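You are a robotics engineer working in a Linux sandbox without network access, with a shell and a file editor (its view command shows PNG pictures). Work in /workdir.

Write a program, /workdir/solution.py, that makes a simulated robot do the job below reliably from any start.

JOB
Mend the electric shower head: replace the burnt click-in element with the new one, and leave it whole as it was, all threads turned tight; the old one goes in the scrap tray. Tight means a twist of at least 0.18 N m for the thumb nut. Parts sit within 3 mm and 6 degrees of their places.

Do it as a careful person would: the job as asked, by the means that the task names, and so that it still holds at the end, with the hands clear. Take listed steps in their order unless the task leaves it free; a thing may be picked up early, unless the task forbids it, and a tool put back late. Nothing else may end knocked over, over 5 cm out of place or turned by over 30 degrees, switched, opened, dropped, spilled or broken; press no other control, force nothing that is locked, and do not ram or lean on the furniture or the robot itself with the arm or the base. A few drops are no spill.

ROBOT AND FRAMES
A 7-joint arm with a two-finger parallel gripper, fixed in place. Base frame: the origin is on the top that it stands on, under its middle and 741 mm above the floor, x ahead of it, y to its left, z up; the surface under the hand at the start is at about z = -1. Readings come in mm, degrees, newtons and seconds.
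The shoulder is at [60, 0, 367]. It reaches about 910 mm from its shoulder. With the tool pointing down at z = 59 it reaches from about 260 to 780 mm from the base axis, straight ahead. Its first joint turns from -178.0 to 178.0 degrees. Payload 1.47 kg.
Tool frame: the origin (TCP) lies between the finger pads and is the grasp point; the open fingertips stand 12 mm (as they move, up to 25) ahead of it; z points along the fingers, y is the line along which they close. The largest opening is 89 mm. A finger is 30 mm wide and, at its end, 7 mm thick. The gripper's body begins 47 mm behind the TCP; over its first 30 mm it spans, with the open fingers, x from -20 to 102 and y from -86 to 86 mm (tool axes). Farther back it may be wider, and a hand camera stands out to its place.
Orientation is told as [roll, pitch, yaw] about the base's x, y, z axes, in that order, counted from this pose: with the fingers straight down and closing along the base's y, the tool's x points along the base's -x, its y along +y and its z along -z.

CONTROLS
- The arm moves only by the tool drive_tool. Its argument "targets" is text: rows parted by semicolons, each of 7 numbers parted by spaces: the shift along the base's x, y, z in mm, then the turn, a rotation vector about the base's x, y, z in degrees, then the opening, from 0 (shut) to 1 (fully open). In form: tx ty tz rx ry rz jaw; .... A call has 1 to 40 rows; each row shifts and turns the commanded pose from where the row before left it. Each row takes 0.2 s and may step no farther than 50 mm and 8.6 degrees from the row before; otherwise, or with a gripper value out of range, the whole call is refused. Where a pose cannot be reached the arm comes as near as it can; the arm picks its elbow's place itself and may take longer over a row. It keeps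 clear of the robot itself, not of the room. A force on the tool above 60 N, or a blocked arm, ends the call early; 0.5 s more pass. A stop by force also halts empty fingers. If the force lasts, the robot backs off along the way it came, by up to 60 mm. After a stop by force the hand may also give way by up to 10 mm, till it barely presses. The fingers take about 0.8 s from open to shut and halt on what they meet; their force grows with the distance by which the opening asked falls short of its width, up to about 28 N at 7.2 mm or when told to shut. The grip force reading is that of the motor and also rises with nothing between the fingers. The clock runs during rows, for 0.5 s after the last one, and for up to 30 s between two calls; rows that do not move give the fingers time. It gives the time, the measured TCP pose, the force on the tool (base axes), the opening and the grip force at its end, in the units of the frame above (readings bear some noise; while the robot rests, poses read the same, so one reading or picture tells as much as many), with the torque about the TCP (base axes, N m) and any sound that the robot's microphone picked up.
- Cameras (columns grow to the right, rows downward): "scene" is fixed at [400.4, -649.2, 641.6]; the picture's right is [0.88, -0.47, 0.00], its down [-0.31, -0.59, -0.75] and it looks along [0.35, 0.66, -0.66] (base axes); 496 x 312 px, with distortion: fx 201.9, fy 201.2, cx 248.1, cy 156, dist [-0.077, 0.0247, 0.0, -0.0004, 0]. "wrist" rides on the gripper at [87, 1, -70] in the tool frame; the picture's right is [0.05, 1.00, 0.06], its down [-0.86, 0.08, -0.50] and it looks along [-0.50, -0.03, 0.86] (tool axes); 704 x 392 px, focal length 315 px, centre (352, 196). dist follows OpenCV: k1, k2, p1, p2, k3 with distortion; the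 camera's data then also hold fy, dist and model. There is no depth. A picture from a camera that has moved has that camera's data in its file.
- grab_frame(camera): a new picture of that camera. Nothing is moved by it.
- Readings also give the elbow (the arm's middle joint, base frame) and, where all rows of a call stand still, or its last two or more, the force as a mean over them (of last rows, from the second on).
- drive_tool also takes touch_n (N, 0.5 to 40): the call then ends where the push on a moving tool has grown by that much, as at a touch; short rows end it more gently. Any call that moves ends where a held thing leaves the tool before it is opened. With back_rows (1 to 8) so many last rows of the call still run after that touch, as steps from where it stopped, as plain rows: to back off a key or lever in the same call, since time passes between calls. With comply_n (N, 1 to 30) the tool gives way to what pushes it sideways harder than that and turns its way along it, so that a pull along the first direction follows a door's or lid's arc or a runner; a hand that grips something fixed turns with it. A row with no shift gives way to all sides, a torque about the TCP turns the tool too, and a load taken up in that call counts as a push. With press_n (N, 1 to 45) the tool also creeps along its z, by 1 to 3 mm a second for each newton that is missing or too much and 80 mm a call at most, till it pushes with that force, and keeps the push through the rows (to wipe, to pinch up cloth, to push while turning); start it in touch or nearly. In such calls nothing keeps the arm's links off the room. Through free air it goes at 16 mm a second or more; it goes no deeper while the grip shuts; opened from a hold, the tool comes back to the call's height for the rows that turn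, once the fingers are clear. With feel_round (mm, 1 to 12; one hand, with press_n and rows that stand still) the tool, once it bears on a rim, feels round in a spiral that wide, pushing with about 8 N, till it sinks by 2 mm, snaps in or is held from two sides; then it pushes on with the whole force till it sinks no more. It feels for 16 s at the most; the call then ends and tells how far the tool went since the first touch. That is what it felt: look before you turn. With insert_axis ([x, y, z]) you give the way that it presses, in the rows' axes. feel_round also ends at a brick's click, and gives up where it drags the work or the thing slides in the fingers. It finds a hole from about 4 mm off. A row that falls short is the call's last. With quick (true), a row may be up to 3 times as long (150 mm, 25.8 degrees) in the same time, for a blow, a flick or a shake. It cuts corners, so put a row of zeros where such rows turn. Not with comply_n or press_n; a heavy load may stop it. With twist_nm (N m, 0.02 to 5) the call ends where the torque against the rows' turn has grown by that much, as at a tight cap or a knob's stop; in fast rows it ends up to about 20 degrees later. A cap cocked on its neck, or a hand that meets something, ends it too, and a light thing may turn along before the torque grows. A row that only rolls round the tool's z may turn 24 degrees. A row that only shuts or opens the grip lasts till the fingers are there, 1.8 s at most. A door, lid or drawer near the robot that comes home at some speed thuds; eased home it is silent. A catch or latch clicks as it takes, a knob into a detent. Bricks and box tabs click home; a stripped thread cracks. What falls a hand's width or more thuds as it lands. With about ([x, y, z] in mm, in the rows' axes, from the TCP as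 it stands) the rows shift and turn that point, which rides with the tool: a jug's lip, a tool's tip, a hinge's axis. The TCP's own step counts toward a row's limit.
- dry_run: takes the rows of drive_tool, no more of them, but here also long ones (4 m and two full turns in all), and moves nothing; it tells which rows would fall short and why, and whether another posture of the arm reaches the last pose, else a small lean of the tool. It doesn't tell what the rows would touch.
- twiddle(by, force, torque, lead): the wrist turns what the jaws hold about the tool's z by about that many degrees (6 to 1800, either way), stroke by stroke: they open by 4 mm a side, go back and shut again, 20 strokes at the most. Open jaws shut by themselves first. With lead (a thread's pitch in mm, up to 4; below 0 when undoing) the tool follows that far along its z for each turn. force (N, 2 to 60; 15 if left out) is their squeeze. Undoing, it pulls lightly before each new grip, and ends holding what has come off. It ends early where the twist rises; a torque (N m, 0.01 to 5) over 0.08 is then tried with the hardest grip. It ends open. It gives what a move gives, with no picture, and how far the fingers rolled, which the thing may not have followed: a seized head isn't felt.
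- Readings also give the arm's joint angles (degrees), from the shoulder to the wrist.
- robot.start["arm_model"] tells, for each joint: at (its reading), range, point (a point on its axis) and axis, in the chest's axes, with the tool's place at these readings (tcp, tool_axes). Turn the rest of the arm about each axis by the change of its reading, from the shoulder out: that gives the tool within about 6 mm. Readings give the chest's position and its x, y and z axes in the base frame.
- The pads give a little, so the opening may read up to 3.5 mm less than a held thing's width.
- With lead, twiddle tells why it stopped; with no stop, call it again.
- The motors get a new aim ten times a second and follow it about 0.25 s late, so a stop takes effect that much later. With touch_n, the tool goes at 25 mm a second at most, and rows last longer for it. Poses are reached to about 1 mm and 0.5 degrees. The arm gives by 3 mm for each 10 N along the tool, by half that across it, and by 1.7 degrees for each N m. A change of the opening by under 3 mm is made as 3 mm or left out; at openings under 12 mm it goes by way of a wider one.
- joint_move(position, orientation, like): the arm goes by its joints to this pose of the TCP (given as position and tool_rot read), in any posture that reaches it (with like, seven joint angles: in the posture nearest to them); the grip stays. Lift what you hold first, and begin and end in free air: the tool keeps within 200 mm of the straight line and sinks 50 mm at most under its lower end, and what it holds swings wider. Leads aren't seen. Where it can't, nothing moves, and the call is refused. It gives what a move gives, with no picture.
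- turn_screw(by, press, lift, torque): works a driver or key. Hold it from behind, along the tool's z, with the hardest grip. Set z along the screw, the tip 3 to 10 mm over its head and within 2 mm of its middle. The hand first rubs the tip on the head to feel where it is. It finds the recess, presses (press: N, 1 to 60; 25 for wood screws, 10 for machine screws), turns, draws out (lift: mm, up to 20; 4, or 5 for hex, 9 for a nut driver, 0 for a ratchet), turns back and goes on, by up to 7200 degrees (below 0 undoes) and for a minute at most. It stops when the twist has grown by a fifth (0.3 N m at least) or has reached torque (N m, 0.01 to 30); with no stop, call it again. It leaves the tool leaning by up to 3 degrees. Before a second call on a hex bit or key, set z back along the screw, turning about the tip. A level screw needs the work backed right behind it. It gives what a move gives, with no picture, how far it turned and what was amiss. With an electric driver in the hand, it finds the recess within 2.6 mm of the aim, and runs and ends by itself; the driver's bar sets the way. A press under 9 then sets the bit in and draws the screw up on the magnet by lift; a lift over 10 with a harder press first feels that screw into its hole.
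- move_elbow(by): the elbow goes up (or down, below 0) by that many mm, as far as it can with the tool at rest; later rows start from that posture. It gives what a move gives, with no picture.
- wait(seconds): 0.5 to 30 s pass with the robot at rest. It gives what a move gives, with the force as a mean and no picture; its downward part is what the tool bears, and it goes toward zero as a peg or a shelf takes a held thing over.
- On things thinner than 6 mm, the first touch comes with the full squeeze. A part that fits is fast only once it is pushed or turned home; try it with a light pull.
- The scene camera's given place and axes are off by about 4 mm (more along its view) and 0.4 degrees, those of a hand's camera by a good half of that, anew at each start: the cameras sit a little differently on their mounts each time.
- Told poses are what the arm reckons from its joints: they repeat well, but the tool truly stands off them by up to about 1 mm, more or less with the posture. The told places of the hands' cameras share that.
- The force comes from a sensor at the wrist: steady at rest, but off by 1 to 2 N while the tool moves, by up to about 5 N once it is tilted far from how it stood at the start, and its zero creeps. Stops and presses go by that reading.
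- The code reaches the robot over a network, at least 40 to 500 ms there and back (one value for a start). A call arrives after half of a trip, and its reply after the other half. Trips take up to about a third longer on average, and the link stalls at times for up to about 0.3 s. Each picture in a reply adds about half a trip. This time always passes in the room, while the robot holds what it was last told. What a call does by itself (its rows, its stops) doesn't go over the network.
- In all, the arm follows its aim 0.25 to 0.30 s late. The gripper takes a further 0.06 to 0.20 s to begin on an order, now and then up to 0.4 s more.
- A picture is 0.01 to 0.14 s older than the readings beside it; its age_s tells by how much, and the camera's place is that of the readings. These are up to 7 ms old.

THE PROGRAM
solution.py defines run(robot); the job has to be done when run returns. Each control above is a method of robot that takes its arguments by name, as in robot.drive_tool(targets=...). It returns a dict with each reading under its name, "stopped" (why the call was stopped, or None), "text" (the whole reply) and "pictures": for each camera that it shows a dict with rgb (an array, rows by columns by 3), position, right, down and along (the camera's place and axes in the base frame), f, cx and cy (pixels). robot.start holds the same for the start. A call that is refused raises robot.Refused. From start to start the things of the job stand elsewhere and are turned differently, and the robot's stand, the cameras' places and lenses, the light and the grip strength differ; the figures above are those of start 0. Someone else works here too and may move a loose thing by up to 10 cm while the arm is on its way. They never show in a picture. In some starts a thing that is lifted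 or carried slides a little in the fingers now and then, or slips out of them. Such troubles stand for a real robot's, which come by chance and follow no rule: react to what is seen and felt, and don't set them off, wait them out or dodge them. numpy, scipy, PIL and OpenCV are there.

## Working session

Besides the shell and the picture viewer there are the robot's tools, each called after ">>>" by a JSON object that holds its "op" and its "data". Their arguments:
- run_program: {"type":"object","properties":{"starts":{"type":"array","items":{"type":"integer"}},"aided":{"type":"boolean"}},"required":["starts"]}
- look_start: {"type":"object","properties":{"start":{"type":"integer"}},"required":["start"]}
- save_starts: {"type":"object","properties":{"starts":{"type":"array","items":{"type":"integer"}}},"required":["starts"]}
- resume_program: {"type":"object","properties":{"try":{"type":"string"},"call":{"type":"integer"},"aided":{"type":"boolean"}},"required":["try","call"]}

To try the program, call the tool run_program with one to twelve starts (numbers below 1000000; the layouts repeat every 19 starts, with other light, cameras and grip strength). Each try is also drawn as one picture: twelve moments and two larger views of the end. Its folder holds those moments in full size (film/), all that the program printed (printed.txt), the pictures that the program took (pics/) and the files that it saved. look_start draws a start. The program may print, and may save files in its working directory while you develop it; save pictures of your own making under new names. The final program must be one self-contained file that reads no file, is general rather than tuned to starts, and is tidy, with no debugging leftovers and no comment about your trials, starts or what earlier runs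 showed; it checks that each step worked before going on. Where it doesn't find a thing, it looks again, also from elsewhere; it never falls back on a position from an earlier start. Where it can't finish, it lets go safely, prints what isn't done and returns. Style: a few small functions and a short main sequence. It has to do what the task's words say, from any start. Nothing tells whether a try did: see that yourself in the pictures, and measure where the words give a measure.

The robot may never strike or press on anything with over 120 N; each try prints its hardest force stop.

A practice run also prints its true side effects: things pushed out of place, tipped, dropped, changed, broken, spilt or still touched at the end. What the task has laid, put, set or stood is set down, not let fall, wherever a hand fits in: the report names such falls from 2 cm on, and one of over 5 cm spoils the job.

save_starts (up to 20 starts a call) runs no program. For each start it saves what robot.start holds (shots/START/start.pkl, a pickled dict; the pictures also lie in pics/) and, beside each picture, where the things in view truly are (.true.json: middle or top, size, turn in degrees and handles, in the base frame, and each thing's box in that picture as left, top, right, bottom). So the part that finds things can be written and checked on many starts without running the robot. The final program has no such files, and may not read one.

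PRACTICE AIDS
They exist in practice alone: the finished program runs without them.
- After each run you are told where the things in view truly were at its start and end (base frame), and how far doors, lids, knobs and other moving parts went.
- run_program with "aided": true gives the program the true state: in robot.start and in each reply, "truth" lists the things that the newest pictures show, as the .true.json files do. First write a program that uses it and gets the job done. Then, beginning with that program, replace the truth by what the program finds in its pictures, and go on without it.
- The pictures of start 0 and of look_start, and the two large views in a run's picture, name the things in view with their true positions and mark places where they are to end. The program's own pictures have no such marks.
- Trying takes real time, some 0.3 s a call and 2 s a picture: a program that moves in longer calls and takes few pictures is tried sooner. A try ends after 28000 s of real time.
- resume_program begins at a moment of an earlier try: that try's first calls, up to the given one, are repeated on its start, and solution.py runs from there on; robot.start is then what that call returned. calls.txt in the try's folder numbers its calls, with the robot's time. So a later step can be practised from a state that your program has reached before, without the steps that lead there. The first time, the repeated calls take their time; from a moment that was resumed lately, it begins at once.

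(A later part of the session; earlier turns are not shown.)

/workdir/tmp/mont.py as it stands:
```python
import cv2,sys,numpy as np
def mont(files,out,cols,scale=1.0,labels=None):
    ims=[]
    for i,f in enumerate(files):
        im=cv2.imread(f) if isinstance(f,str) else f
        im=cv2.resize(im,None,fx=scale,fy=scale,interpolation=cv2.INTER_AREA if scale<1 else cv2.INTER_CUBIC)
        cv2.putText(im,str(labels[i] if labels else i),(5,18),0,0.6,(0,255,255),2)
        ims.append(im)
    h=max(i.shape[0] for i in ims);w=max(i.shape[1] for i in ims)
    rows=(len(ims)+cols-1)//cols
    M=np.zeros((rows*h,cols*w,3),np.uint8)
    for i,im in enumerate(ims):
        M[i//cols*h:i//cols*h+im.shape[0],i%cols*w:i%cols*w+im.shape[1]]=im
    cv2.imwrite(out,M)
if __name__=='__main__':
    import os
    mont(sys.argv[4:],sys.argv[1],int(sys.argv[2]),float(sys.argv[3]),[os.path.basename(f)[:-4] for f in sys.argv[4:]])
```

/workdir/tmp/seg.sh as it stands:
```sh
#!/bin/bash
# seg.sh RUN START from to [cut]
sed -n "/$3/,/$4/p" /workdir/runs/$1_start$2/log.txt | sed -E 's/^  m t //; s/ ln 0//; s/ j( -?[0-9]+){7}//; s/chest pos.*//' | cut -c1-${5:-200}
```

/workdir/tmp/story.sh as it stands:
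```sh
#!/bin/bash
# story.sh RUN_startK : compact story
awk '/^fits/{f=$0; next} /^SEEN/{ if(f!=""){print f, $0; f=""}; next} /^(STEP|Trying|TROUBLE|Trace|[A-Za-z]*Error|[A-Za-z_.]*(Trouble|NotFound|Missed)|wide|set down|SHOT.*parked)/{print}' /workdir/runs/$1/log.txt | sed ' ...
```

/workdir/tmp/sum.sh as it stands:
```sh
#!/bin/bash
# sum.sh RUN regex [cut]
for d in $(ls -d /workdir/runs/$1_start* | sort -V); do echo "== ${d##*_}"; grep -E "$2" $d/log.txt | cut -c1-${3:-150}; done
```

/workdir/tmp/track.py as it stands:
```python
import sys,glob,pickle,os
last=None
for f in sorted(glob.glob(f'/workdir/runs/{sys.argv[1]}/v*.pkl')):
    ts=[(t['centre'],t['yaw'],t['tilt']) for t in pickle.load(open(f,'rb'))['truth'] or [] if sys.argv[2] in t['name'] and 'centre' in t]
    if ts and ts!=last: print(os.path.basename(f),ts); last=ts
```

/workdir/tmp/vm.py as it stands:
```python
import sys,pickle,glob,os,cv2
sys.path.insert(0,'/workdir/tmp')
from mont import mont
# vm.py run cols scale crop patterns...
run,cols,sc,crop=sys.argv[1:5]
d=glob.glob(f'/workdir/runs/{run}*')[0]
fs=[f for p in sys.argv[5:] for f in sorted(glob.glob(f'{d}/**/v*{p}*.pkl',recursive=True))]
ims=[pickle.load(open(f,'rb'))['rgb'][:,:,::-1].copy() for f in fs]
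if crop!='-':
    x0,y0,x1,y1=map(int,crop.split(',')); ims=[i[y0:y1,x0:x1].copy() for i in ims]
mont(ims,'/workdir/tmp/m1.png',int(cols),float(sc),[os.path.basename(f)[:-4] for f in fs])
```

>>> {"op": "run_program", "data": {"starts": [8,15,21,23,26,28,29,32], "aided": true}}

```text
start 8: the program ran to its end; ended at 1460 s after 710 calls; force stops 0; side effects: none; picture: runs/038_start8/film.png
truly, at the start (base frame, mm): spray plate middle [432.0, -79.0, 116.0], turned -35.0 degrees; new element middle [488.0, -165.0, 7.0], turned 36.0 degrees; thumb nut middle [388.0, -144.0, 112.0], turned 14.0 degrees; thumb nut middle [544.0, -70.0, 112.0], turned 7.0 degrees; thumb nut middle [402.0, 28.0, 112.0], turned -162.0 degrees; scrap tray top [245.0, 37.0, -3.0], turned 151.0 degrees; leaflet middle [596.0, 175.0, 130.0], turned -47.0 degrees; scrap tray middle [245.0, 37.0, 8.0], turned 151.0 degrees
truly, at the end (base frame, mm): spray plate middle [433.0, -79.0, 116.0], turned -35.0 degrees; thumb nut middle [388.0, -144.0, 111.0], turned 11.0 degrees; thumb nut middle [544.0, -70.0, 111.0], turned -21.0 degrees; thumb nut middle [402.0, 28.0, 111.0], turned 66.0 degrees; burnt click-in element middle [269.0, 27.0, 25.0], turned 15.0 degrees; scrap tray top [246.0, 37.0, -3.0], turned 151.0 degrees; leaflet middle [596.0, 175.0, 130.0], turned -47.0 degrees; scrap tray middle [246.0, 37.0, 8.0], turned 151.0 degrees

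start 15: the program ran to its end; ended at 1267 s after 598 calls; force stops 0; side effects: none; picture: runs/038_start15/film.png
truly, at the start (base frame, mm): spray plate middle [507.0, 92.0, 112.0], turned 4.0 degrees; new element middle [701.0, 287.0, 6.0], turned 51.0 degrees; thumb nut middle [512.0, 16.0, 107.0], turned 4.0 degrees; thumb nut middle [585.0, 168.0, 107.0], turned 4.0 degrees; thumb nut middle [418.0, 155.0, 108.0], turned 79.0 degrees; scrap tray top [338.0, 56.0, -4.0], turned 160.0 degrees; leaflet middle [405.0, 414.0, 124.0], turned 6.0 degrees; scrap tray middle [338.0, 56.0, 6.0], turned 160.0 degrees
truly, at the end (base frame, mm): spray plate middle [507.0, 93.0, 112.0], turned 4.0 degrees; thumb nut middle [512.0, 16.0, 107.0], turned 62.0 degrees; thumb nut middle [585.0, 168.0, 107.0], turned 71.0 degrees; thumb nut middle [418.0, 155.0, 107.0], turned 34.0 degrees; burnt click-in element middle [340.0, 56.0, 23.0], turned -34.0 degrees; scrap tray top [338.0, 56.0, -4.0], turned 160.0 degrees; scrap tray middle [338.0, 56.0, 6.0], turned 160.0 degrees; leaflet middle [405.0, 414.0, 124.0], turned 6.0 degrees

start 21: the program ran to its end; ended at 1185 s after 593 calls; force stops 0; side effects: none; picture: runs/038_start21/film.png
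truly, at the start (base frame, mm): spray plate middle [426.0, 252.0, 115.0], turned 9.0 degrees; new element middle [604.0, 306.0, 6.0], turned 29.0 degrees; thumb nut middle [438.0, 175.0, 112.0], turned -84.0 degrees; thumb nut middle [499.0, 336.0, 111.0], turned -31.0 degrees; thumb nut middle [329.0, 308.0, 110.0], turned 9.0 degrees; scrap tray top [266.0, 329.0, -4.0], turned -2.0 degrees
truly, at the end (base frame, mm): spray plate middle [425.0, 252.0, 115.0], turned 9.0 degrees; thumb nut middle [438.0, 175.0, 110.0], turned 10.0 degrees; thumb nut middle [499.0, 336.0, 110.0], turned -161.0 degrees; thumb nut middle [329.0, 308.0, 110.0], turned 119.0 degrees; burnt click-in element middle [266.0, 331.0, 24.0], turned 90.0 degrees; scrap tray top [266.0, 330.0, -4.0], turned -2.0 degrees; scrap tray middle [266.0, 330.0, 7.0], turned -2.0 degrees; leaflet middle [362.0, 584.0, 128.0], turned 2.0 degrees

start 23: the program ran to its end; ended at 1859 s after 952 calls; force stops 0; side effects: none; picture: runs/038_start23/film.png
truly, at the start (base frame, mm): spray plate middle [452.0, -238.0, 121.0], turned 170.0 degrees; new element middle [249.0, -165.0, 13.0], turned 120.0 degrees; thumb nut middle [466.0, -162.0, 117.0], turned 180.0 degrees; thumb nut middle [357.0, -292.0, 117.0], turned -178.0 degrees; thumb nut middle [523.0, -322.0, 116.0], turned 170.0 degrees; scrap tray top [680.0, -212.0, 3.0], turned -164.0 degrees; leaflet middle [429.0, -561.0, 136.0], turned 176.0 degrees
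truly, at the end (base frame, mm): spray plate middle [452.0, -238.0, 121.0], turned 170.0 degrees; thumb nut middle [466.0, -162.0, 116.0], turned -63.0 degrees; thumb nut middle [357.0, -292.0, 116.0], turned -57.0 degrees; thumb nut middle [523.0, -322.0, 116.0], turned 158.0 degrees; leaflet middle [429.0, -561.0, 136.0], turned 176.0 degrees; scrap tray middle [680.0, -212.0, 14.0], turned -164.0 degrees

start 26: the program ran to its end; ended at 1124 s after 569 calls; force stops 0; side effects: none; picture: runs/038_start26/film.png
truly, at the start (base frame, mm): spray plate middle [594.0, 172.0, 118.0], turned 0.0 degrees; new element middle [811.0, 333.0, 11.0], turned -37.0 degrees; thumb nut middle [593.0, 96.0, 114.0], turned -120.0 degrees; thumb nut middle [678.0, 241.0, 113.0], turned -132.0 degrees; thumb nut middle [510.0, 242.0, 114.0], turned -15.0 degrees; scrap tray top [369.0, 166.0, 1.0], turned -158.0 degrees
truly, at the end (base frame, mm): spray plate middle [594.0, 172.0, 118.0], turned -1.0 degrees; thumb nut middle [593.0, 96.0, 113.0], turned -135.0 degrees; thumb nut middle [678.0, 241.0, 113.0], turned 89.0 degrees; thumb nut middle [510.0, 242.0, 113.0], turned -139.0 degrees; burnt click-in element middle [370.0, 167.0, 28.0], turned 17.0 degrees; scrap tray top [369.0, 166.0, 1.0], turned -158.0 degrees; leaflet middle [504.0, 488.0, 140.0], turned -2.0 degrees; scrap tray middle [369.0, 166.0, 11.0], turned -158.0 degrees

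start 28: the program ran to its end; ended at 1179 s after 558 calls; force stops 0; side effects: none; picture: runs/038_start28/film.png
truly, at the start (base frame, mm): spray plate middle [523.0, 69.0, 110.0], turned -12.0 degrees; new element middle [714.0, 187.0, 11.0], turned 53.0 degrees; thumb nut middle [509.0, 1.0, 106.0], turned 26.0 degrees; thumb nut middle [610.0, 116.0, 106.0], turned -63.0 degrees; thumb nut middle [460.0, 146.0, 105.0], turned -12.0 degrees; scrap tray top [345.0, 116.0, 2.0], turned -2.0 degrees
truly, at the end (base frame, mm): spray plate middle [524.0, 69.0, 110.0], turned -12.0 degrees; thumb nut middle [509.0, 1.0, 105.0], turned 104.0 degrees; thumb nut middle [610.0, 116.0, 105.0], turned 61.0 degrees; thumb nut middle [460.0, 146.0, 105.0], turned -170.0 degrees; burnt click-in element middle [346.0, 118.0, 27.0], turned 30.0 degrees; scrap tray top [345.0, 116.0, 2.0], turned -2.0 degrees; scrap tray middle [345.0, 116.0, 13.0], turned -2.0 degrees; leaflet middle [570.0, 385.0, 139.0], turned -9.0 degrees

start 29: the program ran to its end; ended at 1186 s after 602 calls; force stops 0; side effects: none; picture: runs/038_start29/film.png
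truly, at the start (base frame, mm): spray plate middle [575.0, 106.0, 119.0], turned -5.0 degrees; new element middle [864.0, 131.0, 14.0], turned -135.0 degrees; thumb nut middle [569.0, 31.0, 114.0], turned -5.0 degrees; thumb nut middle [663.0, 168.0, 114.0], turned -5.0 degrees; thumb nut middle [498.0, 181.0, 116.0], turned -93.0 degrees; scrap tray top [385.0, 214.0, 4.0], turned 51.0 degrees; scrap tray middle [385.0, 214.0, 15.0], turned 51.0 degrees; leaflet middle [701.0, 419.0, 123.0], turned 0.0 degrees
truly, at the end (base frame, mm): spray plate middle [576.0, 106.0, 119.0], turned -5.0 degrees; thumb nut middle [569.0, 31.0, 114.0], turned 164.0 degrees; thumb nut middle [663.0, 168.0, 114.0], turned 141.0 degrees; thumb nut middle [498.0, 181.0, 114.0], turned 74.0 degrees; burnt click-in element middle [385.0, 216.0, 31.0], turned 16.0 degrees; scrap tray top [385.0, 214.0, 4.0], turned 51.0 degrees; scrap tray middle [385.0, 214.0, 15.0], turned 51.0 degrees; leaflet middle [701.0, 419.0, 123.0], turned 0.0 degrees

start 32: the program ran to its end; ended at 691 s after 382 calls; force stops 0; side effects: none; picture: runs/038_start32/film.png
truly, at the start (base frame, mm): spray plate middle [515.0, 354.0, 113.0], turned 13.0 degrees; new element middle [764.0, 406.0, 10.0], turned 57.0 degrees; thumb nut middle [532.0, 284.0, 108.0], turned 129.0 degrees; thumb nut middle [577.0, 437.0, 109.0], turned 127.0 degrees; thumb nut middle [421.0, 400.0, 108.0], turned 13.0 degrees; scrap tray top [321.0, 287.0, 1.0], turned 111.0 degrees
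truly, at the end (base frame, mm): coil spacer middle [511.0, 374.0, 80.0], turned 17.0 degrees; heating chamber middle [373.0, 125.0, 33.0], turned -2.0 degrees; strainer disc middle [387.0, 45.0, 3.0], turned -22.0 degrees; flow restrictor middle [335.0, 162.0, 7.0], turned 0.0 degrees; spray plate middle [506.0, 115.0, 17.0], turned 0.0 degrees; new element middle [510.0, 374.0, 57.0], turned -165.0 degrees; thumb nut middle [654.0, 67.0, 7.0], turned 0.0 degrees; burnt click-in element middle [322.0, 287.0, 26.0], turned 15.0 degrees; scrap tray top [321.0, 287.0, 1.0], turned 111.0 degrees
```

```bash
cd /workdir; tmp/sum.sh 038 "Trying|Stopped|mended|felt|in tray|REFUSED|Trace|seated new" 110 | uniq -c
```

```text
      1 == start8
      1 in tray 1070.55
      1 Trying again: the part slipped out of the fingers
      1 Trying again: the new element did not click in
      1 SHOT 53 seated new element true-thought [ 0.04 -0.34  0.99] yaw 148.0 tilt 0
      1 Trying again: the chamber does not go down
      1 felt 0.41 34.04
      1 felt 0.37 38.04
      1 felt 0.41 30.01
      1 The shower head is mended.
      1 == start15
      1 in tray 855.75
      1 SHOT 37 seated new element true-thought [-0.19 -0.1   0.1 ] yaw 6.0 tilt 0
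      1 felt 0.36 34.01
      1 felt 0.35 42.03
      1 felt 0.35 26.05
      1 The shower head is mended.
      1 == start21
      1 in tray 1055.95
      1 SHOT 37 seated new element true-thought [-0.87  0.27  1.12] yaw 12.0 tilt 0
      1 felt 0.44 38.01
      1 felt 0.51 34.01
      1 felt 0.33 41.97
      1 The shower head is mended.
      1 == start23
      1 in tray 568.08
      2 Trying again: the new element has moved
      2 Trying again: the new element was not gripped
      3 Trying again: the new element has moved
      1 Trying again: the new element was not gripped
      1 SHOT 59 seated new element true-thought [-7.61 12.89 -5.67] yaw 11.0 tilt 98
     13 Trying again: the chamber does not go down
      1 felt 0.35 42.01
      1 felt 0.38 33.97
      1 felt 0.32 46.02
      1 The shower head is mended.
      1 == start26
      1 Trying again: the part slipped out of the fingers
      1 in tray 1094.71
      1 SHOT 43 seated new element true-thought [-0.25  0.21  1.86] yaw 1.0 tilt 0
      1 felt 0.38 46.04
      1 felt 0.32 26.0
      1 felt 0.38 29.95
      1 The shower head is mended.
      1 == start28
      1 in tray 2547.47
      1 SHOT 36 seated new element true-thought [-0.01  0.06  0.22] yaw 171.0 tilt 0
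      1 felt 0.34 34.0
      1 felt 0.34 30.0
      1 felt 0.35 10.01
      1 The shower head is mended.
      1 == start29
      1 in tray 690.5
      1 SHOT 38 seated new element true-thought [-0.44  0.1   0.95] yaw -2.0 tilt 0
      1 felt 0.41 45.98
      1 felt 0.4 37.97
      1 felt 0.38 25.99
      1 The shower head is mended.
      1 == start32
      1 Trying again: the part slipped out of the fingers
      1 in tray 649.69
      1 SHOT 48 seated new element true-thought [0.42 1.03 0.65] yaw -165.0 tilt 0
      1 Stopped: the strainer was not found. Not done: close the head, tighten the thumb nuts.
```

```bash
cd /workdir && tmp/story.sh 038_start23 175 | sed -n '/STEP scrap/,/STEP back cha/p'; python tmp/track.py 038_start23 "new el" | tail -12; python tmp/track.py 038_start23 burnt | tail -5
```

```text
STEP scrap 513.2
set down burnt element -0.15 36 burnt element  [0.02 0.86 0.13] yaw 180.0 tilt 0
STEP click 544.3
Trying again: the el has moved
Trying again: the el has moved
Trying again: the el was not gripped
fits {0: 0.768, 94: 0.53} SEEN 45 el 0.77 [567.56 -42.26 27.01] tilt 0 way 0 fl 9.1 err [-4.44 8.74 3.01] yaw 33.0 tilt 32
Trying again: the el was not gripped
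Trying again: the el has moved
Trying again: the el has moved
Trying again: the el has moved
Trying again: the el was not gripped
fits {0: 0.784, 94: 0.54} SEEN 56 el 0.78 [566.06 -37.26 27.01] tilt 0 way 0 fl 7.5 err [-2.94 8.74 3.01] yaw 27.0 tilt 31
STEP back spacer 698.5
STEP back chamber 729.7
v077_parked_chamber.pkl [([439.0, -228.0, 52.0], 29.0, 110)]
v083_parked_chamber.pkl [([444.0, -227.0, 52.0], 7.0, 110)]
v088_parked_chamber.pkl [([447.0, -226.0, 52.0], 2.0, 110)]
v093_parked_chamber.pkl [([450.0, -226.0, 52.0], 2.0, 110)]
v098_parked_chamber.pkl [([452.0, -227.0, 52.0], 4.0, 110)]
v104_parked_chamber.pkl [([457.0, -226.0, 52.0], -6.0, 109)]
v109_parked_chamber.pkl [([454.0, -227.0, 52.0], -29.0, 110)]
v113_parked_chamber.pkl [([441.0, -227.0, 52.0], -29.0, 109)]
v119_parked_chamber.pkl [([452.0, -226.0, 53.0], -22.0, 110)]
v125_parked_chamber.pkl [([447.0, -226.0, 52.0], -18.0, 110)]
v130_parked_chamber.pkl [([419.0, -230.0, 48.0], -27.0, 94)]
v136_seated_chamber.pkl [([416.0, -229.0, 48.0], -36.0, 94)]
v035_look_scrap_tray.pkl [([674.0, -204.0, 166.0], -175.0, 9)]
v036_parked_burnt_element.pkl [([681.0, -211.0, 30.0], 180.0, 0)]
```

```bash
cd /workdir && tmp/story.sh 038_start32 175 | sed -n '/STEP out str/,$p' | grep -v "^  "; python tmp/track.py 038_start32 strainer | tail -6;  python tmp/track.py 038_start32 chamber | tail -4
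```

```text
STEP out strainer 483.1
set down strainer 59.49 40 strainer  [ 7.46 -9.25 -58.96] yaw -22.0 tilt 0
STEP out spacer 510.9
set down spacer -0.47 41 spacer  [ 0.61 -0.1 1.04] yaw -11.0 tilt 0
STEP scrap 535.9
set down burnt element 0.4 43 burnt element  [-0.32 0.19 0.35] yaw 15.0 tilt 0
STEP click 567.3
STEP back spacer 612.2
STEP back strainer 642.1
fits {0: 0.562} SEEN 54 strainer 0.56 [393.37 34.42 63.7 ] tilt 0 way 0 fl 24.2 err [ 6.37 -10.58 60.7 ] yaw -22.0 tilt 0
w0.81 fits {0: 0.531} SEEN 57 strainer 0.53 [393.77 54.04 63.7 ] tilt 0 way 0 fl 14.2 err [ 6.77 9.04 60.7 ] yaw -22.0 tilt 0
w0.81 fits {0: 0.534} SEEN 60 strainer 0.53 [393.04 56.52 63.7 ] tilt 0 way 0 fl 13.7 err [ 6.04 11.52 60.7 ] yaw -22.0 tilt 0
w0.83 fits {0: 0.563} SEEN 63 strainer 0.56 [397.38 37.61 63.7 ] tilt 0 way 0 fl 24.4 err [10.38 -7.39 60.7 ] yaw -22.0 tilt 0
w0.75 fits {0: 0.532} SEEN 67 strainer 0.53 [391.94 58.32 63.7 ] tilt 0 way 0 fl 13.0 err [ 4.94 13.32 60.7 ] yaw -22.0 tilt 0
w0.08 w0.0 w0.02 w0.03 w0.04 w0.0 
v040_parked_strainer.pkl [([387.0, 45.0, 3.0], -22.0, 0)]
v040_parked_strainer.pkl [([373.0, 125.0, 33.0], -2.0, 0)]
```

```bash
cd /workdir; python tmp/track.py 038_start23 "new el" | head -24; python tmp/vm.py 038_start23 3 0.55 - 038 039 044 045 057 058; tmp/seg.sh 038 23 "SEEN 57" "STEP back sp" 150 | sed -E 's/ d [-0-9. ]+ tw/ tw/' | awk 'NR<16 || NR>34'
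```

```text
v001_search.pkl [([249.0, -165.0, 13.0], 120.0, 94)]
v017_parked_new_element.pkl [([545.0, 49.0, 13.0], -174.0, 94)]
v021_parked_new_element.pkl [([568.0, -47.0, 27.0], 30.0, 0)]
v022_look_new_element.pkl [([575.0, -58.0, 24.0], 36.0, 32)]
v044_look_new_element.pkl [([572.0, -51.0, 24.0], 33.0, 32)]
v047_look_new_element.pkl [([571.0, -52.0, 24.0], 29.0, 32)]
v055_look_new_element.pkl [([569.0, -46.0, 24.0], 27.0, 31)]
v058_over_new_element.pkl [([456.0, -252.0, 84.0], 154.0, 31)]
v059_seated_new_element.pkl [([441.0, -246.0, 56.0], 11.0, 98)]
v063_seated_spacer.pkl [([437.0, -245.0, 56.0], 13.0, 97)]
v067_parked_chamber.pkl [([425.0, -237.0, 52.0], 17.0, 109)]
v072_parked_chamber.pkl [([437.0, -229.0, 52.0], 29.0, 110)]
v077_parked_chamber.pkl [([439.0, -228.0, 52.0], 29.0, 110)]
v083_parked_chamber.pkl [([444.0, -227.0, 52.0], 7.0, 110)]
v088_parked_chamber.pkl [([447.0, -226.0, 52.0], 2.0, 110)]
v093_parked_chamber.pkl [([450.0, -226.0, 52.0], 2.0, 110)]
v098_parked_chamber.pkl [([452.0, -227.0, 52.0], 4.0, 110)]
v104_parked_chamber.pkl [([457.0, -226.0, 52.0], -6.0, 109)]
v109_parked_chamber.pkl [([454.0, -227.0, 52.0], -29.0, 110)]
v113_parked_chamber.pkl [([441.0, -227.0, 52.0], -29.0, 109)]
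v119_parked_chamber.pkl [([452.0, -226.0, 53.0], -22.0, 110)]
v125_parked_chamber.pkl [([447.0, -226.0, 52.0], -18.0, 110)]
v130_parked_chamber.pkl [([419.0, -230.0, 48.0], -27.0, 94)]
v136_seated_chamber.pkl [([416.0, -229.0, 48.0], -36.0, 94)]
SEEN 57 new element 0.83 [566.06 -36.26  27.01] tilt 0 way 0 from last 1.0 err [-2.94  9.74  3.01] yaw 27.0 tilt 31
633.1 n 10 touch=4 p 566.4 -37.2 44.0 tw 90 F 0.3 0.4 -0.3 Tz 0.01 w 43.2  
634.7 n 1  p 568.3 -37.1 47.1 tw 90 ln 1 F 1.1 0.6 3.6 Tz 0.02 w 28.1  
636.3 n 5  p 565.7 -37.3 88.6 tw 90 F 0.9 0.4 -0.3 Tz 0.02 w 26.5  
644.0 n 34  p 448.2 -259.1 107.2 tw -105 F 0.6 0.4 -1.0 Tz 0.01 w 26.0  
SHOT 58 over new element true-thought [ 7.59  6.92 -3.13] yaw 154.0 tilt 31
647.2 n 17 touch=2 p 449.7 -259.5 92.2 tw -105 F 0.7 0.2 0.3 Tz 0.0 w 26.0 TOUCH 12 
651.8 n 17 press=5,twist=0.05 p 447.5 -259.6 92.0 tw -84 F 0.6 0.3 4.4 Tz 0.0 w 26.0  
655.7 n 17 press=5,twist=0.05 p 448.5 -258.7 92.2 tw -63 F 0.8 0.4 3.8 Tz -0.01 w 26.0  
659.7 n 17 press=5,twist=0.05 p 448.6 -258.8 92.2 tw -42 F 0.6 0.2 3.9 Tz -0.01 w 26.0  
663.7 n 17 press=5,twist=0.05 p 448.6 -258.8 92.1 tw -21 F 1.3 0.7 4.0 Tz -0.01 w 26.0  
668.9 n 17 press=5,twist=0.05 p 448.0 -259.4 92.1 tw 0 F 1.3 0.9 4.1 Tz -0.02 w 25.5  
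672.9 n 17 press=5,twist=0.05 p 448.4 -258.6 91.8 tw 21 F 0.0 1.3 4.4 Tz -0.02 w 25.5  
676.9 n 17 press=5,twist=0.05 p 448.4 -260.4 91.9 tw 42 F 0.0 1.2 6.1 Tz -0.04 w 25.5  
681.7 n 17 press=5,twist=0.05 p 448.1 -258.6 91.6 tw 63 F -0.4 0.2 4.8 Tz -0.01 w 25.5  
```

```bash
cd /workdir && tmp/seg.sh 038 32 "STEP out str" "STEP out spa" 150 | sed -E 's/ d [-0-9. ]+ tw/ tw/'; tmp/sum.sh 038 "SEEN.*from last ([1-9][0-9]+|[5-9])\." 130 | grep -v "tilt 94\|tilt 95" | grep -v "038_start23" | cut -c1-110 | head -40
```

```text
STEP out strainer 483.1
484.8 n 3  p 346.4 149.9 176.9 tw -1 F 0.3 0.4 0.2 Tz -0.01 w 47.1  
487.0 n 0 JUMP=0.6/1 p 509.8 373.5 176.9 tw -0 F 0.0 0.0 -0.2 Tz -0.01 w 47.1  
488.4 n 1  p 509.3 372.8 148.0 tw 0 F 0.1 0.1 -0.2 Tz 0.0 w 53.1  
490.2 n 6 touch=4 p 509.5 372.9 121.1 tw 0 F 0.0 0.3 0.1 Tz -0.01 w 53.1  
491.7 n 1  p 509.4 372.8 120.9 tw 0 F -0.3 0.1 0.0 Tz 0.0 w 36.1  
492.5 n 1  p 509.5 373.0 123.7 tw 0 F 0.0 -0.1 -0.8 Tz 0.0 w 36.1  
493.4 n 1  p 509.7 372.8 128.3 tw 0 F 0.0 0.3 -0.7 Tz 0.0 w 36.1  
498.0 n 20 touch=30 p 509.7 373.3 206.6 tw 0 F 0.0 0.0 -0.7 Tz -0.01 w 36.1  
drop cost strainer 3.48
505.6 n 32  p 378.5 53.6 104.1 tw 2 F 0.1 0.0 -0.6 Tz -0.01 w 36.1  
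508.3 n 40 touch=1.5 p 379.3 54.2 86.1 tw 2 F 0.0 0.2 -0.3 Tz 0.0 w 36.1 TOUCH 10 
set down strainer 59.49
509.6 n 1  p 379.2 54.1 86.0 tw 2 F 0.0 0.0 -0.1 Tz 0.01 w 52.0  
510.9 n 3  p 379.1 54.1 132.1 tw 2 F -0.1 0.0 -0.1 Tz -0.01 w 52.0  
SHOT 40 parked strainer true-thought [  7.46  -9.25 -58.96] yaw -22.0 tilt 0
STEP out spacer 510.9
== start8
== start15
== start21
== start23
SEEN 23 new element 0.71 [568.31 -53.01  27.01] tilt 0 way 0 from last 6.2 err [-6.69  4.99  3.01] yaw 36.0 ti
SEEN 39 new element 0.76 [575.81 -52.26  27.01] tilt 0 way 0 from last 5.4 err [0.81 5.74 3.01] yaw 36.0 tilt 
SEEN 41 new element 0.77 [574.81 -58.26  27.01] tilt 0 way 0 from last 8.9 err [-0.19 -0.26  3.01] yaw 36.0 ti
SEEN 45 new element 0.77 [567.56 -42.26  27.01] tilt 0 way 0 from last 9.1 err [-4.44  8.74  3.01] yaw 33.0 ti
SEEN 48 new element 0.76 [565.56 -52.01  27.01] tilt 0 way 0 from last 8.2 err [-5.44 -0.01  3.01] yaw 29.0 ti
SEEN 50 new element 0.77 [572.56 -46.01  27.01] tilt 0 way 0 from last 5.4 err [1.56 5.99 3.01] yaw 29.0 tilt 
SEEN 52 new element 0.78 [571.56 -52.51  27.01] tilt 0 way 0 from last 8.9 err [ 0.56 -0.51  3.01] yaw 29.0 ti
SEEN 56 new element 0.78 [566.06 -37.26  27.01] tilt 0 way 0 from last 7.5 err [-2.94  8.74  3.01] yaw 27.0 ti
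SEEN 69 chamber 0.97 [ 204.73 -369.03   37.99] tilt 0 way 0 from last 13.6 err [-0.27 -0.03  0.99] yaw -175.0 
SEEN 74 chamber 0.98 [ 203.65 -373.87   37.99] tilt 0 way 0 from last 11.4 err [-0.35  0.13  0.99] yaw -77.0 t
SEEN 80 chamber 0.98 [ 184.59 -360.8    37.99] tilt 0 way 0 from last 34.8 err [-0.41  0.2   0.99] yaw 12.0 ti
SEEN 85 chamber 0.98 [ 206.36 -385.79   37.99] tilt 0 way 0 from last 9.7 err [-0.64  0.21  0.99] yaw 0.0 tilt
SEEN 90 chamber 0.99 [ 221.45 -382.67   37.99] tilt 0 way 0 from last 8.6 err [0.45 0.33 0.99] yaw 85.0 tilt 0
SEEN 95 chamber 0.98 [ 217.95 -382.07   37.99] tilt 0 way 0 from last 5.0 err [-0.05 -0.07  0.99] yaw 84.0 til
SEEN 101 chamber 0.98 [ 234.96 -386.31   37.99] tilt 0 way 0 from last 25.4 err [-0.04 -0.31  0.99] yaw 84.0 t
SEEN 106 chamber 0.99 [ 228.8  -388.27   37.99] tilt 0 way 0 from last 17.8 err [-0.2  -0.27  0.99] yaw 106.0 
SEEN 116 chamber 0.97 [ 189.74 -365.93   37.99] tilt 0 way 0 from last 27.5 err [-0.26  1.07  0.99] yaw -158.0
SEEN 122 chamber 0.98 [ 230.11 -347.87   37.99] tilt 0 way 0 from last 35.1 err [0.11 0.13 0.99] yaw -175.0 ti
SEEN 127 chamber 0.97 [ 200.25 -368.5    37.99] tilt 0 way 0 from last 17.4 err [-0.75  0.5   0.99] yaw -147.0
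SEEN 133 chamber 0.98 [ 176.98 -363.45   37.99] tilt 0 way 0 from last 40.5 err [0.98 0.55 0.99] yaw -52.0 til
SEEN 139 strainer 0.96 [711.87  -0.56   6.15] tilt 0 way 0 from last 52.8 err [-0.13  0.44  0.15] yaw -150.0 t
== start26
SEEN 25 thumb nut 0.96 [397.64 301.13   8.77] tilt 57 way 126 from last 19.3 err [ 0.64 -0.87 -0.23] yaw 165.0
== start28
== start29
== start32
SEEN 27 thumb nut 0.98 [595.58 194.72   9.13] tilt 90 way 83 from last 46.5 err [-0.42 -0.28  0.13] yaw 174.0 
SEEN 54 strainer 0.56 [393.37  34.42  63.7 ] tilt 0 way 0 from last 24.2 err [  6.37 -10.58  60.7 ] yaw -22.0 
SEEN 57 strainer 0.53 [393.77  54.04  63.7 ] tilt 0 way 0 from last 14.2 err [ 6.77  9.04 60.7 ] yaw -22.0 til
SEEN 60 strainer 0.53 [393.04  56.52  63.7 ] tilt 0 way 0 from last 13.7 err [ 6.04 11.52 60.7 ] yaw -22.0 til
SEEN 63 strainer 0.56 [397.38  37.61  63.7 ] tilt 0 way 0 from last 24.4 err [10.38 -7.39 60.7 ] yaw -22.0 til
SEEN 67 strainer 0.53 [391.94  58.32  63.7 ] tilt 0 way 0 from last 13.0 err [ 4.94 13.32 60.7 ] yaw -22.0 til
```

View /workdir/tmp/m1.png

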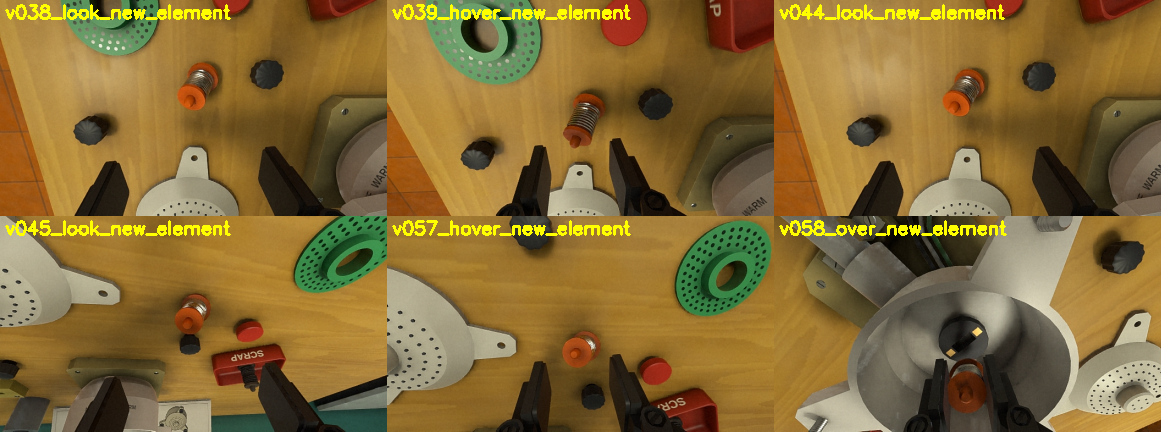

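```bash
cd /workdir && tmp/seg.sh 038 23 "SEEN 57" "STEP back sp" 150 | sed -E 's/ d [-0-9. ]+ tw/ tw/' | tail -10; echo; tmp/seg.sh 038 23 "SEEN 20" "SEEN 23" 150 | sed -E 's/ d [-0-9. ]+ tw/ tw/'; echo;  tmp/seg.sh 038 23 "STEP back cha" "SEEN 69" 150 | sed -E 's/ d [-0-9. ]+ tw/ tw/' | tail -16
```

```text
685.7 n 17 press=5,twist=0.05 p 449.2 -259.3 91.7 tw 84 F -0.9 0.6 6.1 Tz -0.02 w 25.5  
689.6 n 17 press=5,twist=0.05 p 448.1 -259.5 91.7 tw 105 F -0.5 1.0 6.4 Tz -0.02 w 25.5  
693.7 n 17 press=5,twist=0.05 p 448.1 -258.9 91.8 tw 126 F -0.8 -0.5 5.3 Tz -0.02 w 25.5  
694.5 n 1  p 447.7 -258.6 91.9 tw 126 F 0.7 0.1 1.3 Tz 0.03 w 25.5  
695.3 n 1  p 447.7 -258.5 91.8 tw 126 F 0.6 0.1 0.2 Tz 0.01 w 25.5  
696.1 n 1  p 447.8 -258.3 92.6 tw 126 F 0.9 0.1 -0.7 Tz 0.01 w 25.5  
697.3 n 1  p 447.8 -258.3 92.6 tw 126 F 0.8 0.0 -0.5 Tz 0.01 w 41.2  
698.5 n 3  p 447.6 -258.1 138.4 tw 126 F 1.0 0.0 -0.4 Tz 0.0 w 41.2  
SHOT 59 seated new element true-thought [-7.61 12.89 -5.67] yaw 11.0 tilt 98
STEP back spacer 698.5

SEEN 20 new element 0.74 [545.41  48.85  13.73] tilt 94 way -173 from last 1.0 err [ 0.41 -0.15  0.73] yaw -174.0 tilt 94
94.3 n 9 touch=4 p 533.9 48.4 28.7 tw 1 ln 60 F 0.4 1.3 -0.2 Tz -0.17 w 43.2  
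95.5 n 1  p 534.0 48.4 28.9 tw 1 ln 60 F 0.3 1.5 -0.2 Tz -0.19 w 25.5  
97.1 n 5  p 533.3 48.5 73.6 tw 1 ln 60 F 0.7 1.3 -0.7 Tz -0.16 w 25.5  
drop cost new element 2.71
101.1 n 14  p 581.7 -39.3 53.3 tw 34 ln 34 F -0.7 -1.2 0.5 Tz -0.06 w 25.5  
104.4 n 17 touch=1.5 p 582.2 -38.8 37.1 tw 34 ln 34 F -0.7 -1.1 1.5 Tz -0.05 w 25.5 TOUCH 14 
set down new element -0.19
105.6 n 1  p 582.2 -38.7 37.0 tw 34 ln 34 F -0.8 -0.8 1.2 Tz -0.03 w 41.2  
106.9 n 3  p 581.9 -39.0 82.2 tw 34 ln 34 F -0.6 -1.0 1.2 Tz -0.04 w 41.2  
SHOT 21 parked new element true-thought [-0.31 -0.24  0.2 ] yaw 30.0 tilt 0
109.2 n 0 JUMP=0.5/0 p 530.5 -40.6 99.7 tw -0 ln 10 F 0.6 0.3 -0.2 Tz -0.01 w 41.2  
110.6 n 1  p 530.6 -40.9 99.6 tw -0 ln 10 F 0.5 0.4 -0.2 Tz -0.01 w 88.3  
rough 0.85 [571.31 -50.51  27.01]
112.3 n 1  p 530.1 -40.7 109.4 tw -0 ln 10 F 0.5 0.4 -0.3 Tz -0.02 w 88.3  
114.2 n 0 JUMP=0.6/1 p 571.1 -61.2 110.0 tw -99 ln 25 F 0.1 -0.2 -0.1 Tz 0.01 w 88.3  
115.0 n 1  p 570.6 -60.9 108.9 tw -99 ln 25 F 0.1 -0.2 -0.1 Tz 0.0 w 88.3  
fits {0: 0.706, 94: 0.576}
SEEN 23 new element 0.71 [568.31 -53.01  27.01] tilt 0 way 0 from last 6.2 err [-6.69  4.99  3.01] yaw 36.0 tilt 32

763.3 n 13  p 449.2 -257.1 181.0 tw 0 ln 4 F 0.5 0.1 -1.0 Tz 0.02 w 58.0  
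Trying again: the chamber does not go down
drop cost chamber 3.55
769.5 n 25  p 213.2 -379.0 83.8 tw 46 F 0.1 0.0 -0.5 Tz 0.01 w 57.5  
771.9 n 16 touch=1.5 p 214.0 -379.2 73.2 tw 45 ln 1 F 0.8 0.3 -0.1 Tz 0.02 w 57.5 TOUCH 9: 
773.0 n 9 touch=1.5 p 214.0 -379.1 73.2 tw 45 F 0.5 0.2 0.1 Tz 0.02 w 57.5 TOUCH 2: 
set down chamber 4.9
774.1 n 1  p 214.0 -379.1 73.1 tw 45 F 0.9 0.2 -0.2 Tz 0.01 w 74.1  
775.3 n 3  p 213.7 -378.8 118.0 tw 45 ln 1 F 0.4 0.2 -0.5 Tz 0.01 w 74.1  
SHOT 67 parked chamber true-thought [-8.99 10.04 -5.89] yaw -175.0 tilt 0
777.3 n 0 JUMP=0.7/3 p 205.3 -347.9 137.4 tw -0 ln 10 F 1.1 0.8 0.2 Tz -0.02 w 74.1  
778.5 n 1  p 204.9 -348.5 137.0 tw -1 ln 10 F 0.6 0.4 -0.2 Tz -0.01 w 88.8  
rough 0.98 [ 205.47 -369.77   37.99]
781.0 n 0 JUMP=0.8/1 p 176.1 -379.6 137.9 tw -96 ln 25 F 0.7 0.7 -0.3 Tz -0.03 w 88.8  
fits {0: 0.974, 90: 0.911}
SEEN 69 chamber 0.97 [ 204.73 -369.03   37.99] tilt 0 way 0 from last 13.6 err [-0.27 -0.03  0.99] yaw -175.0 tilt 0
```

```bash
cd /workdir
tmp/seg.sh 038 8 "STEP click" "did not click" 150 | sed -E 's/ d [-0-9. ]+ tw/ tw/' | grep -v JUMP | tail -42 | cut -c1-125; tmp/seg.sh 038 8 "STEP back cha" "does not go" 220 | tail -8;  tmp/sum.sh 038 "^seated" | awk '/==/{printf "\n%s ",$2; next}{printf "%s %s  ",substr($2,1,3),$NF}' | cut -c1-200
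```

```text
STEP click 674.4
678.2 n 2  p 521.0 -199.3 95.2 tw 0 ln 10 F 0.0 -0.3 0.4 Tz -0.02 w 88.7  
SEEN 45 new element 0.96 [ 551.2  -206.96   21.17] tilt 0 way 0 from last 0.0 err [0.2  0.04 0.17] yaw -71.0 tilt 0
grip cost new element 0.41
681.3 n 1  p 551.2 -207.3 82.5 tw 0 F -0.4 -0.4 0.3 Tz -0.01 w 43.5  
SEEN 46 new element 0.95 [ 551.2  -206.96   21.17] tilt 0 way 0 from last 0.0 err [0.2  0.04 0.17] yaw -71.0 tilt 0
684.0 n 9 touch=4 p 551.2 -206.6 37.5 tw 0 F -0.2 -0.2 0.7 Tz -0.01 w 43.5  
685.9 n 1  p 551.3 -206.6 37.7 tw 0 F 0.0 -0.3 0.9 Tz -0.01 w 25.3  
687.6 n 5  p 551.2 -207.0 82.6 tw 0 F -0.1 -0.3 0.1 Tz -0.01 w 25.3  
692.1 n 21  p 444.6 -60.9 138.2 tw -105 F -0.1 -0.3 0.5 Tz -0.02 w 0.0 stopped in row 19: the held thing left the tool; the c
693.4 n 1  p 444.3 -60.8 138.3 tw -105 F -0.2 -0.2 0.6 Tz -0.02 w 16.0  
Trying again: the part slipped out of the fingers
694.6 n 2  p 444.5 -61.3 180.7 tw -105 F -0.1 -0.2 0.4 Tz -0.01 w 16.0  
698.7 n 2  p 444.8 -61.6 100.9 tw -0 F -0.3 -0.2 0.5 Tz 0.0 w 42.0  
700.5 n 6 touch=4 p 444.5 -61.5 72.2 tw -0 F -0.3 -0.3 0.6 Tz -0.01 w 42.0  
701.9 n 1  p 446.6 -62.1 74.9 tw 0 F 0.8 -0.9 4.6 Tz -0.02 w 25.6  
702.8 n 1  p 444.7 -61.8 75.5 tw 0 F 0.0 -0.3 0.1 Tz -0.02 w 25.6  
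703.7 n 1  p 445.4 -61.7 81.1 tw -0 F -0.3 -0.6 0.1 Tz -0.01 w 25.6  
705.2 n 4 touch=30 p 444.9 -61.7 93.4 tw 0 F -0.1 -0.3 0.1 Tz 0.0 w 25.6  
711.2 n 25  p 443.5 -62.8 99.8 tw -105 F -0.4 -0.5 0.1 Tz -0.01 w 25.6  
SHOT 47 over new element true-thought [-1.2  -2.78  9.09] yaw 103.0 tilt 0
715.5 n 17 touch=2 p 443.7 -62.9 74.9 tw -105 F -0.2 -0.3 0.6 Tz -0.01 w 25.6  
716.6 n 1  p 444.6 -63.1 74.9 tw -105 F -1.4 -0.3 7.3 Tz -0.01 w 25.6  
717.5 n 1  p 444.8 -63.1 74.9 tw -105 F -1.8 0.1 9.5 Tz -0.02 w 25.6  
718.4 n 1  p 445.1 -63.3 75.1 tw -105 F -3.2 0.3 14.5 Tz 0.0 w 25.6  
719.3 n 1  p 445.6 -63.2 75.1 tw -105 F -4.4 -0.8 19.3 Tz 0.01 w 25.6  
720.2 n 1  p 445.9 -63.3 74.9 tw -105 F -4.7 -0.7 23.6 Tz -0.01 w 25.6  
721.1 n 1  p 445.9 -63.3 74.9 tw -105 F -3.7 0.8 23.6 Tz -0.03 w 25.6  
722.0 n 1  p 446.0 -63.3 74.8 tw -105 F -6.5 0.9 32.1 Tz 0.0 w 25.6  
722.9 n 1  p 446.2 -63.3 74.8 tw -105 F -6.0 -0.7 32.7 Tz -0.04 w 25.6  
723.8 n 1  p 446.2 -63.3 74.8 tw -105 ln 1 F -7.3 0.3 40.7 Tz -0.04 w 25.6  
724.7 n 1  p 446.3 -63.3 74.8 tw -105 ln 1 F -7.2 0.8 42.0 Tz 0.07 w 25.6  
725.6 n 1  p 446.2 -63.3 74.8 tw -105 ln 1 F -5.8 0.7 43.4 Tz 0.06 w 25.6  
726.5 n 1  p 446.2 -63.3 74.8 tw -105 ln 1 F -6.6 0.7 44.0 Tz -0.05 w 25.6  
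727.4 n 1  p 441.1 -62.5 74.9 tw -105 ln 1 F 1.6 -0.9 10.9 Tz 0.0 w 25.6  
728.3 n 1  p 438.5 -62.1 75.0 tw -105 F 0.5 -0.5 6.2 Tz -0.01 w 25.6  
729.2 n 1  p 436.9 -61.8 77.1 tw -105 F -0.3 -0.4 0.2 Tz -0.01 w 25.6  
730.7 n 4 touch=5 p 437.1 -61.3 85.1 tw -105 F -0.3 -0.6 0.1 Tz -0.01 w 25.6  
732.2 n 4  p 437.1 -62.0 104.7 tw -105 F -0.3 -0.7 0.1 Tz -0.02 w 25.6  
Trying again: the new element did not click in
841.5 n 21  p 444.8 -61.1 177.6 d -0.2 0.5 0.5 tw 4 F -0.3 -0.6 -0.1 Tz 0.0 w 59.3  
SHOT 60 over chamber true-thought [-0.87  0.05 -1.15] yaw -30.0 tilt 0
843.6 n 6 touch=4 p 444.9 -61.5 162.4 d -0.1 0.1 0.3 tw 4 F -0.4 -0.6 0.1 Tz 0.0 w 59.3  
851.1 n 35 touch=4,compl=1.5 p 445.3 -61.9 98.5 d 0.3 -0.3 0.0 tw 4 F -0.6 -0.4 1.1 Tz 0.0 w 59.3 TOUCH 35 
868.4 n 2 press=8,feel_=4 p 446.0 -64.2 98.6 d 0.0 0.0 2.4 tw 5 ln 1 F -3.5 8.9 9.9 Tz -0.07 w 59.3  
seated chamber 2.08
872.5 n 17  p 445.5 -70.1 177.3 d -0.5 -5.9 0.2 tw 5 F -0.3 -0.2 -0.1 Tz -0.02 w 59.3  
Trying again: the chamber does not go down

start8 spa 1.31  cha 2.08  cha 1.78  str 1.05  res 1.63  spr 1.03  thu 1.57  thu 1.28  thu 1.77  
start15 spa 1.19  cha 1.16  str 0.74  res 1.71  spr 0.65  thu 1.24  thu 1.04  thu 1.24  
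start21 spa 1.53  cha 1.6  str 1.0  res 1.69  spr 0.99  thu 0.85  thu 1.05  thu 0.75  
start23 spa -2.67  cha 15.75  cha 29.85  cha 16.65  cha 21.45  cha 15.35  cha 26.15  cha 17.65  cha 17.35  cha 31.85  cha 16.45  cha 21.95  cha 16.25  cha 16.65  cha 1.75  str 0.58  res 1.72  spr 0.89
start26 spa 0.22  str 1.15  res 1.6  spr 0.47  thu 0.01  thu -0.69  thu -0.59  
start28 spa 0.24  str 0.86  res 0.76  spr -0.05  thu 1.02  thu 0.82  thu 1.02  
start29 spa 1.08  cha 1.46  str 0.61  res 1.51  spr 0.84  thu 1.45  thu 1.65  thu 1.45  
start32 spa 0.77  
```

```bash
cd /workdir && for k in 8 15 21 26 28 29 32; do echo "== $k"; grep -B3 -A3 " snap" runs/038_start$k/log.txt | tail -7 | sed -E 's/^  m t //; s/ ln 0//; s/ j( -?[0-9]+){7}//; s/press=5,twist=0.05/pt/' | cut -c1-110; done
```

```text
== 8
781.7 n 1  p 444.9 -61.9 74.5 d 0.6 -0.5 4.5 tw -66 F -3.4 0.0 10.9 Tz -0.02 w 25.3  
782.6 n 1  p 445.0 -61.8 74.5 d 1.1 -0.4 6.2 tw -66 F -5.0 -0.4 16.0 Tz -0.04 w 25.3  
783.5 n 1  p 444.9 -61.9 74.4 d 1.6 -0.6 7.5 tw -66 F -4.8 0.7 17.9 Tz -0.04 w 25.3  
784.4 n 1  p 444.9 -61.7 73.5 d 2.2 -0.5 8.7 tw -66 F -5.0 0.0 20.1 Tz -0.04 w 25.3  snap
785.3 n 1  p 444.8 -61.7 73.5 d 2.7 -0.6 2.1 tw -66 F 3.2 0.1 3.1 Tz -0.1 w 25.3  
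786.2 n 1  p 444.8 -61.7 73.5 d 2.2 -0.7 1.2 tw -66 F 2.8 -1.4 1.0 Tz -0.08 w 25.3  
787.3 n 1  p 442.6 -60.9 72.4 d 0.0 0.1 0.1 tw -66 F -0.2 -0.7 0.4 Tz -0.01 w 40.9  
== 15
671.5 n 1  p 505.4 113.3 72.5 d 4.7 1.2 14.8 tw -108 F -7.7 -1.8 32.8 Tz -0.03 w 24.8  
672.5 n 1  p 505.3 113.3 72.4 d 5.6 1.4 16.9 tw -108 ln 1 F -7.9 -2.5 36.5 Tz -0.04 w 24.8  
673.5 n 1  p 505.2 113.3 72.4 d 6.5 1.8 19.2 tw -108 ln 1 F -7.9 -1.8 39.8 Tz -0.05 w 24.8  
674.5 n 1  p 505.0 113.2 71.3 d 7.4 1.9 19.7 tw -108 ln 1 F -7.5 -2.9 41.6 Tz -0.04 w 24.8  snap
675.5 n 1  p 504.8 113.2 71.3 d 8.1 2.3 5.8 tw -108 ln 1 F 11.1 2.7 6.4 Tz -0.05 w 24.8  
676.5 n 1  p 504.9 113.2 71.3 d 6.8 1.9 3.5 tw -108 ln 1 F 8.8 2.3 4.3 Tz -0.06 w 24.8  
678.6 n 1  p 504.9 113.2 71.2 d 6.8 1.9 3.4 tw -108 ln 1 F 0.3 0.0 -0.4 Tz 0.0 w 40.5  
== 21
613.0 n 1  p 423.0 273.0 73.6 d 4.0 3.3 15.8 tw -19 F -6.8 -4.0 35.1 Tz -0.04 w 25.6  
613.8 n 1  p 422.9 273.0 73.5 d 4.8 3.8 17.3 tw -19 ln 1 F -5.6 -4.3 36.4 Tz -0.04 w 25.6  
614.7 n 1  p 422.8 272.9 73.4 d 5.4 4.3 19.7 tw -19 ln 1 F -7.6 -4.2 42.8 Tz -0.05 w 25.6  
615.5 n 1  p 422.5 272.4 72.6 d 6.2 4.4 19.6 tw -19 ln 1 F -5.4 -3.6 40.0 Tz -0.01 w 25.6  snap
616.4 n 1  p 422.5 272.3 72.6 d 6.9 4.8 6.3 tw -19 ln 1 F 8.1 7.5 5.2 Tz 0.03 w 25.6  
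617.2 n 1  p 422.5 272.3 72.6 d 5.9 3.9 4.6 tw -19 ln 1 F 5.6 5.6 4.6 Tz 0.03 w 25.6  
618.9 n 1  p 422.5 272.4 72.6 d 5.9 4.0 4.6 tw -19 ln 1 F 0.1 0.0 0.2 Tz 0.02 w 41.3  
== 26
621.7 n 1  p 594.4 193.7 76.6 d 5.4 2.3 19.6 tw 57 F -9.0 -4.2 33.6 Tz -0.08 w 24.4  
622.5 n 1  p 594.3 193.7 76.5 d 6.5 2.8 22.1 tw 57 ln 1 F -6.9 -3.2 35.4 Tz -0.07 w 24.4  
623.4 n 1  p 594.2 193.9 73.9 d 7.3 3.4 22.7 tw 57 ln 1 F -6.7 -2.5 36.7 Tz -0.03 w 24.4  
624.3 n 1  p 594.1 193.7 71.2 d 8.1 3.5 23.2 tw 57 ln 1 F -5.3 -2.2 37.0 Tz -0.02 w 24.4  snap
625.1 n 1  p 594.1 193.7 71.2 d 8.8 3.8 11.4 tw 57 ln 1 F 6.7 2.9 14.1 Tz -0.01 w 24.4  
626.0 n 1  p 594.0 193.7 71.2 d 7.9 3.4 7.2 tw 57 ln 1 F 9.4 4.1 6.1 Tz -0.01 w 24.4  
627.6 n 1  p 594.0 193.7 71.1 d 7.9 3.4 7.1 tw 57 ln 1 F 0.6 0.1 1.5 Tz 0.0 w 40.5  
== 28
621.6 n 17 touch=2 p 527.3 88.4 82.2 d 0.3 0.7 0.0 tw -105 F 0.3 0.0 0.4 Tz 0.0 w 22.2 TOUCH 14 
627.4 n 17 pt p 528.2 87.7 82.2 d 0.0 0.0 1.1 tw -84 F 0.0 0.2 3.8 Tz -0.02 w 22.2  
631.2 n 17 pt p 527.0 87.7 76.0 d 0.0 0.0 0.0 tw -68 F 1.4 -0.3 1.4 Tz 0.0 w 22.2 TWIST 16 
632.2 n 1  p 527.4 87.5 74.9 d 0.2 -0.2 1.0 tw -68 F 0.6 -0.5 2.7 Tz 0.02 w 22.2  snap
633.2 n 1  p 527.4 87.5 74.9 d 0.1 -0.1 0.1 tw -68 F 1.4 -0.2 0.7 Tz 0.02 w 22.2  
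634.2 n 1  p 527.4 87.5 74.9 d -0.0 -0.1 -0.1 tw -68 F 1.0 -0.2 0.4 Tz 0.05 w 22.2  
635.7 n 1  p 527.3 87.6 74.8 d -0.1 -0.0 -0.2 tw -68 F 0.2 0.0 0.2 Tz 0.01 w 38.2  
== 29
660.0 n 1  p 576.3 126.6 79.6 d 5.2 1.2 17.8 tw 19 F -9.1 -3.0 33.2 Tz -0.07 w 24.8  
660.8 n 1  p 576.3 126.7 79.5 d 6.4 1.6 19.9 tw 19 ln 1 F -8.8 -3.2 35.9 Tz -0.08 w 24.8  
661.7 n 1  p 576.3 126.8 79.3 d 7.6 2.1 22.3 tw 19 ln 1 F -9.5 -2.8 39.2 Tz -0.06 w 24.8  
662.5 n 1  p 575.9 126.5 78.4 d 8.4 2.1 23.3 tw 19 ln 1 F -8.2 -3.2 40.1 Tz -0.04 w 24.8  snap
663.4 n 1  p 575.8 126.4 78.4 d 9.4 2.4 10.0 tw 19 ln 1 F 8.6 2.4 11.1 Tz -0.01 w 24.8  
664.2 n 1  p 575.8 126.4 78.4 d 8.2 2.1 6.4 tw 19 ln 1 F 10.4 2.2 5.5 Tz 0.05 w 24.8  
665.9 n 1  p 575.8 126.4 78.3 d 8.2 2.1 6.3 tw 19 ln 1 F 0.1 -0.2 0.0 Tz 0.0 w 40.5  
== 32
605.5 n 1  p 509.6 373.7 75.0 d 0.5 0.3 2.2 tw -46 F -0.8 -0.7 3.5 Tz 0.0 w 23.9  
606.3 n 1  p 509.6 373.7 74.9 d 0.6 0.3 4.8 tw -46 F -2.6 -2.3 8.9 Tz -0.02 w 23.9  
607.2 n 1  p 509.6 373.8 74.9 d 1.0 0.7 7.1 tw -46 F -4.6 -3.8 12.9 Tz -0.03 w 23.9  
608.0 n 1  p 509.2 373.3 73.8 d 1.2 0.7 8.2 tw -46 F -4.7 -4.1 14.5 Tz -0.01 w 23.9  snap
608.9 n 1  p 509.2 373.2 73.8 d 1.9 1.1 3.4 tw -46 F 1.5 1.3 3.7 Tz -0.01 w 23.9  
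609.7 n 1  p 509.2 373.2 73.8 d 1.7 0.9 2.0 tw -46 F 2.2 2.0 2.0 Tz -0.01 w 23.9  
611.0 n 1  p 507.8 372.2 71.8 d 0.3 -0.1 0.0 tw -46 F 0.5 0.0 -0.3 Tz 0.0 w 39.6  
```

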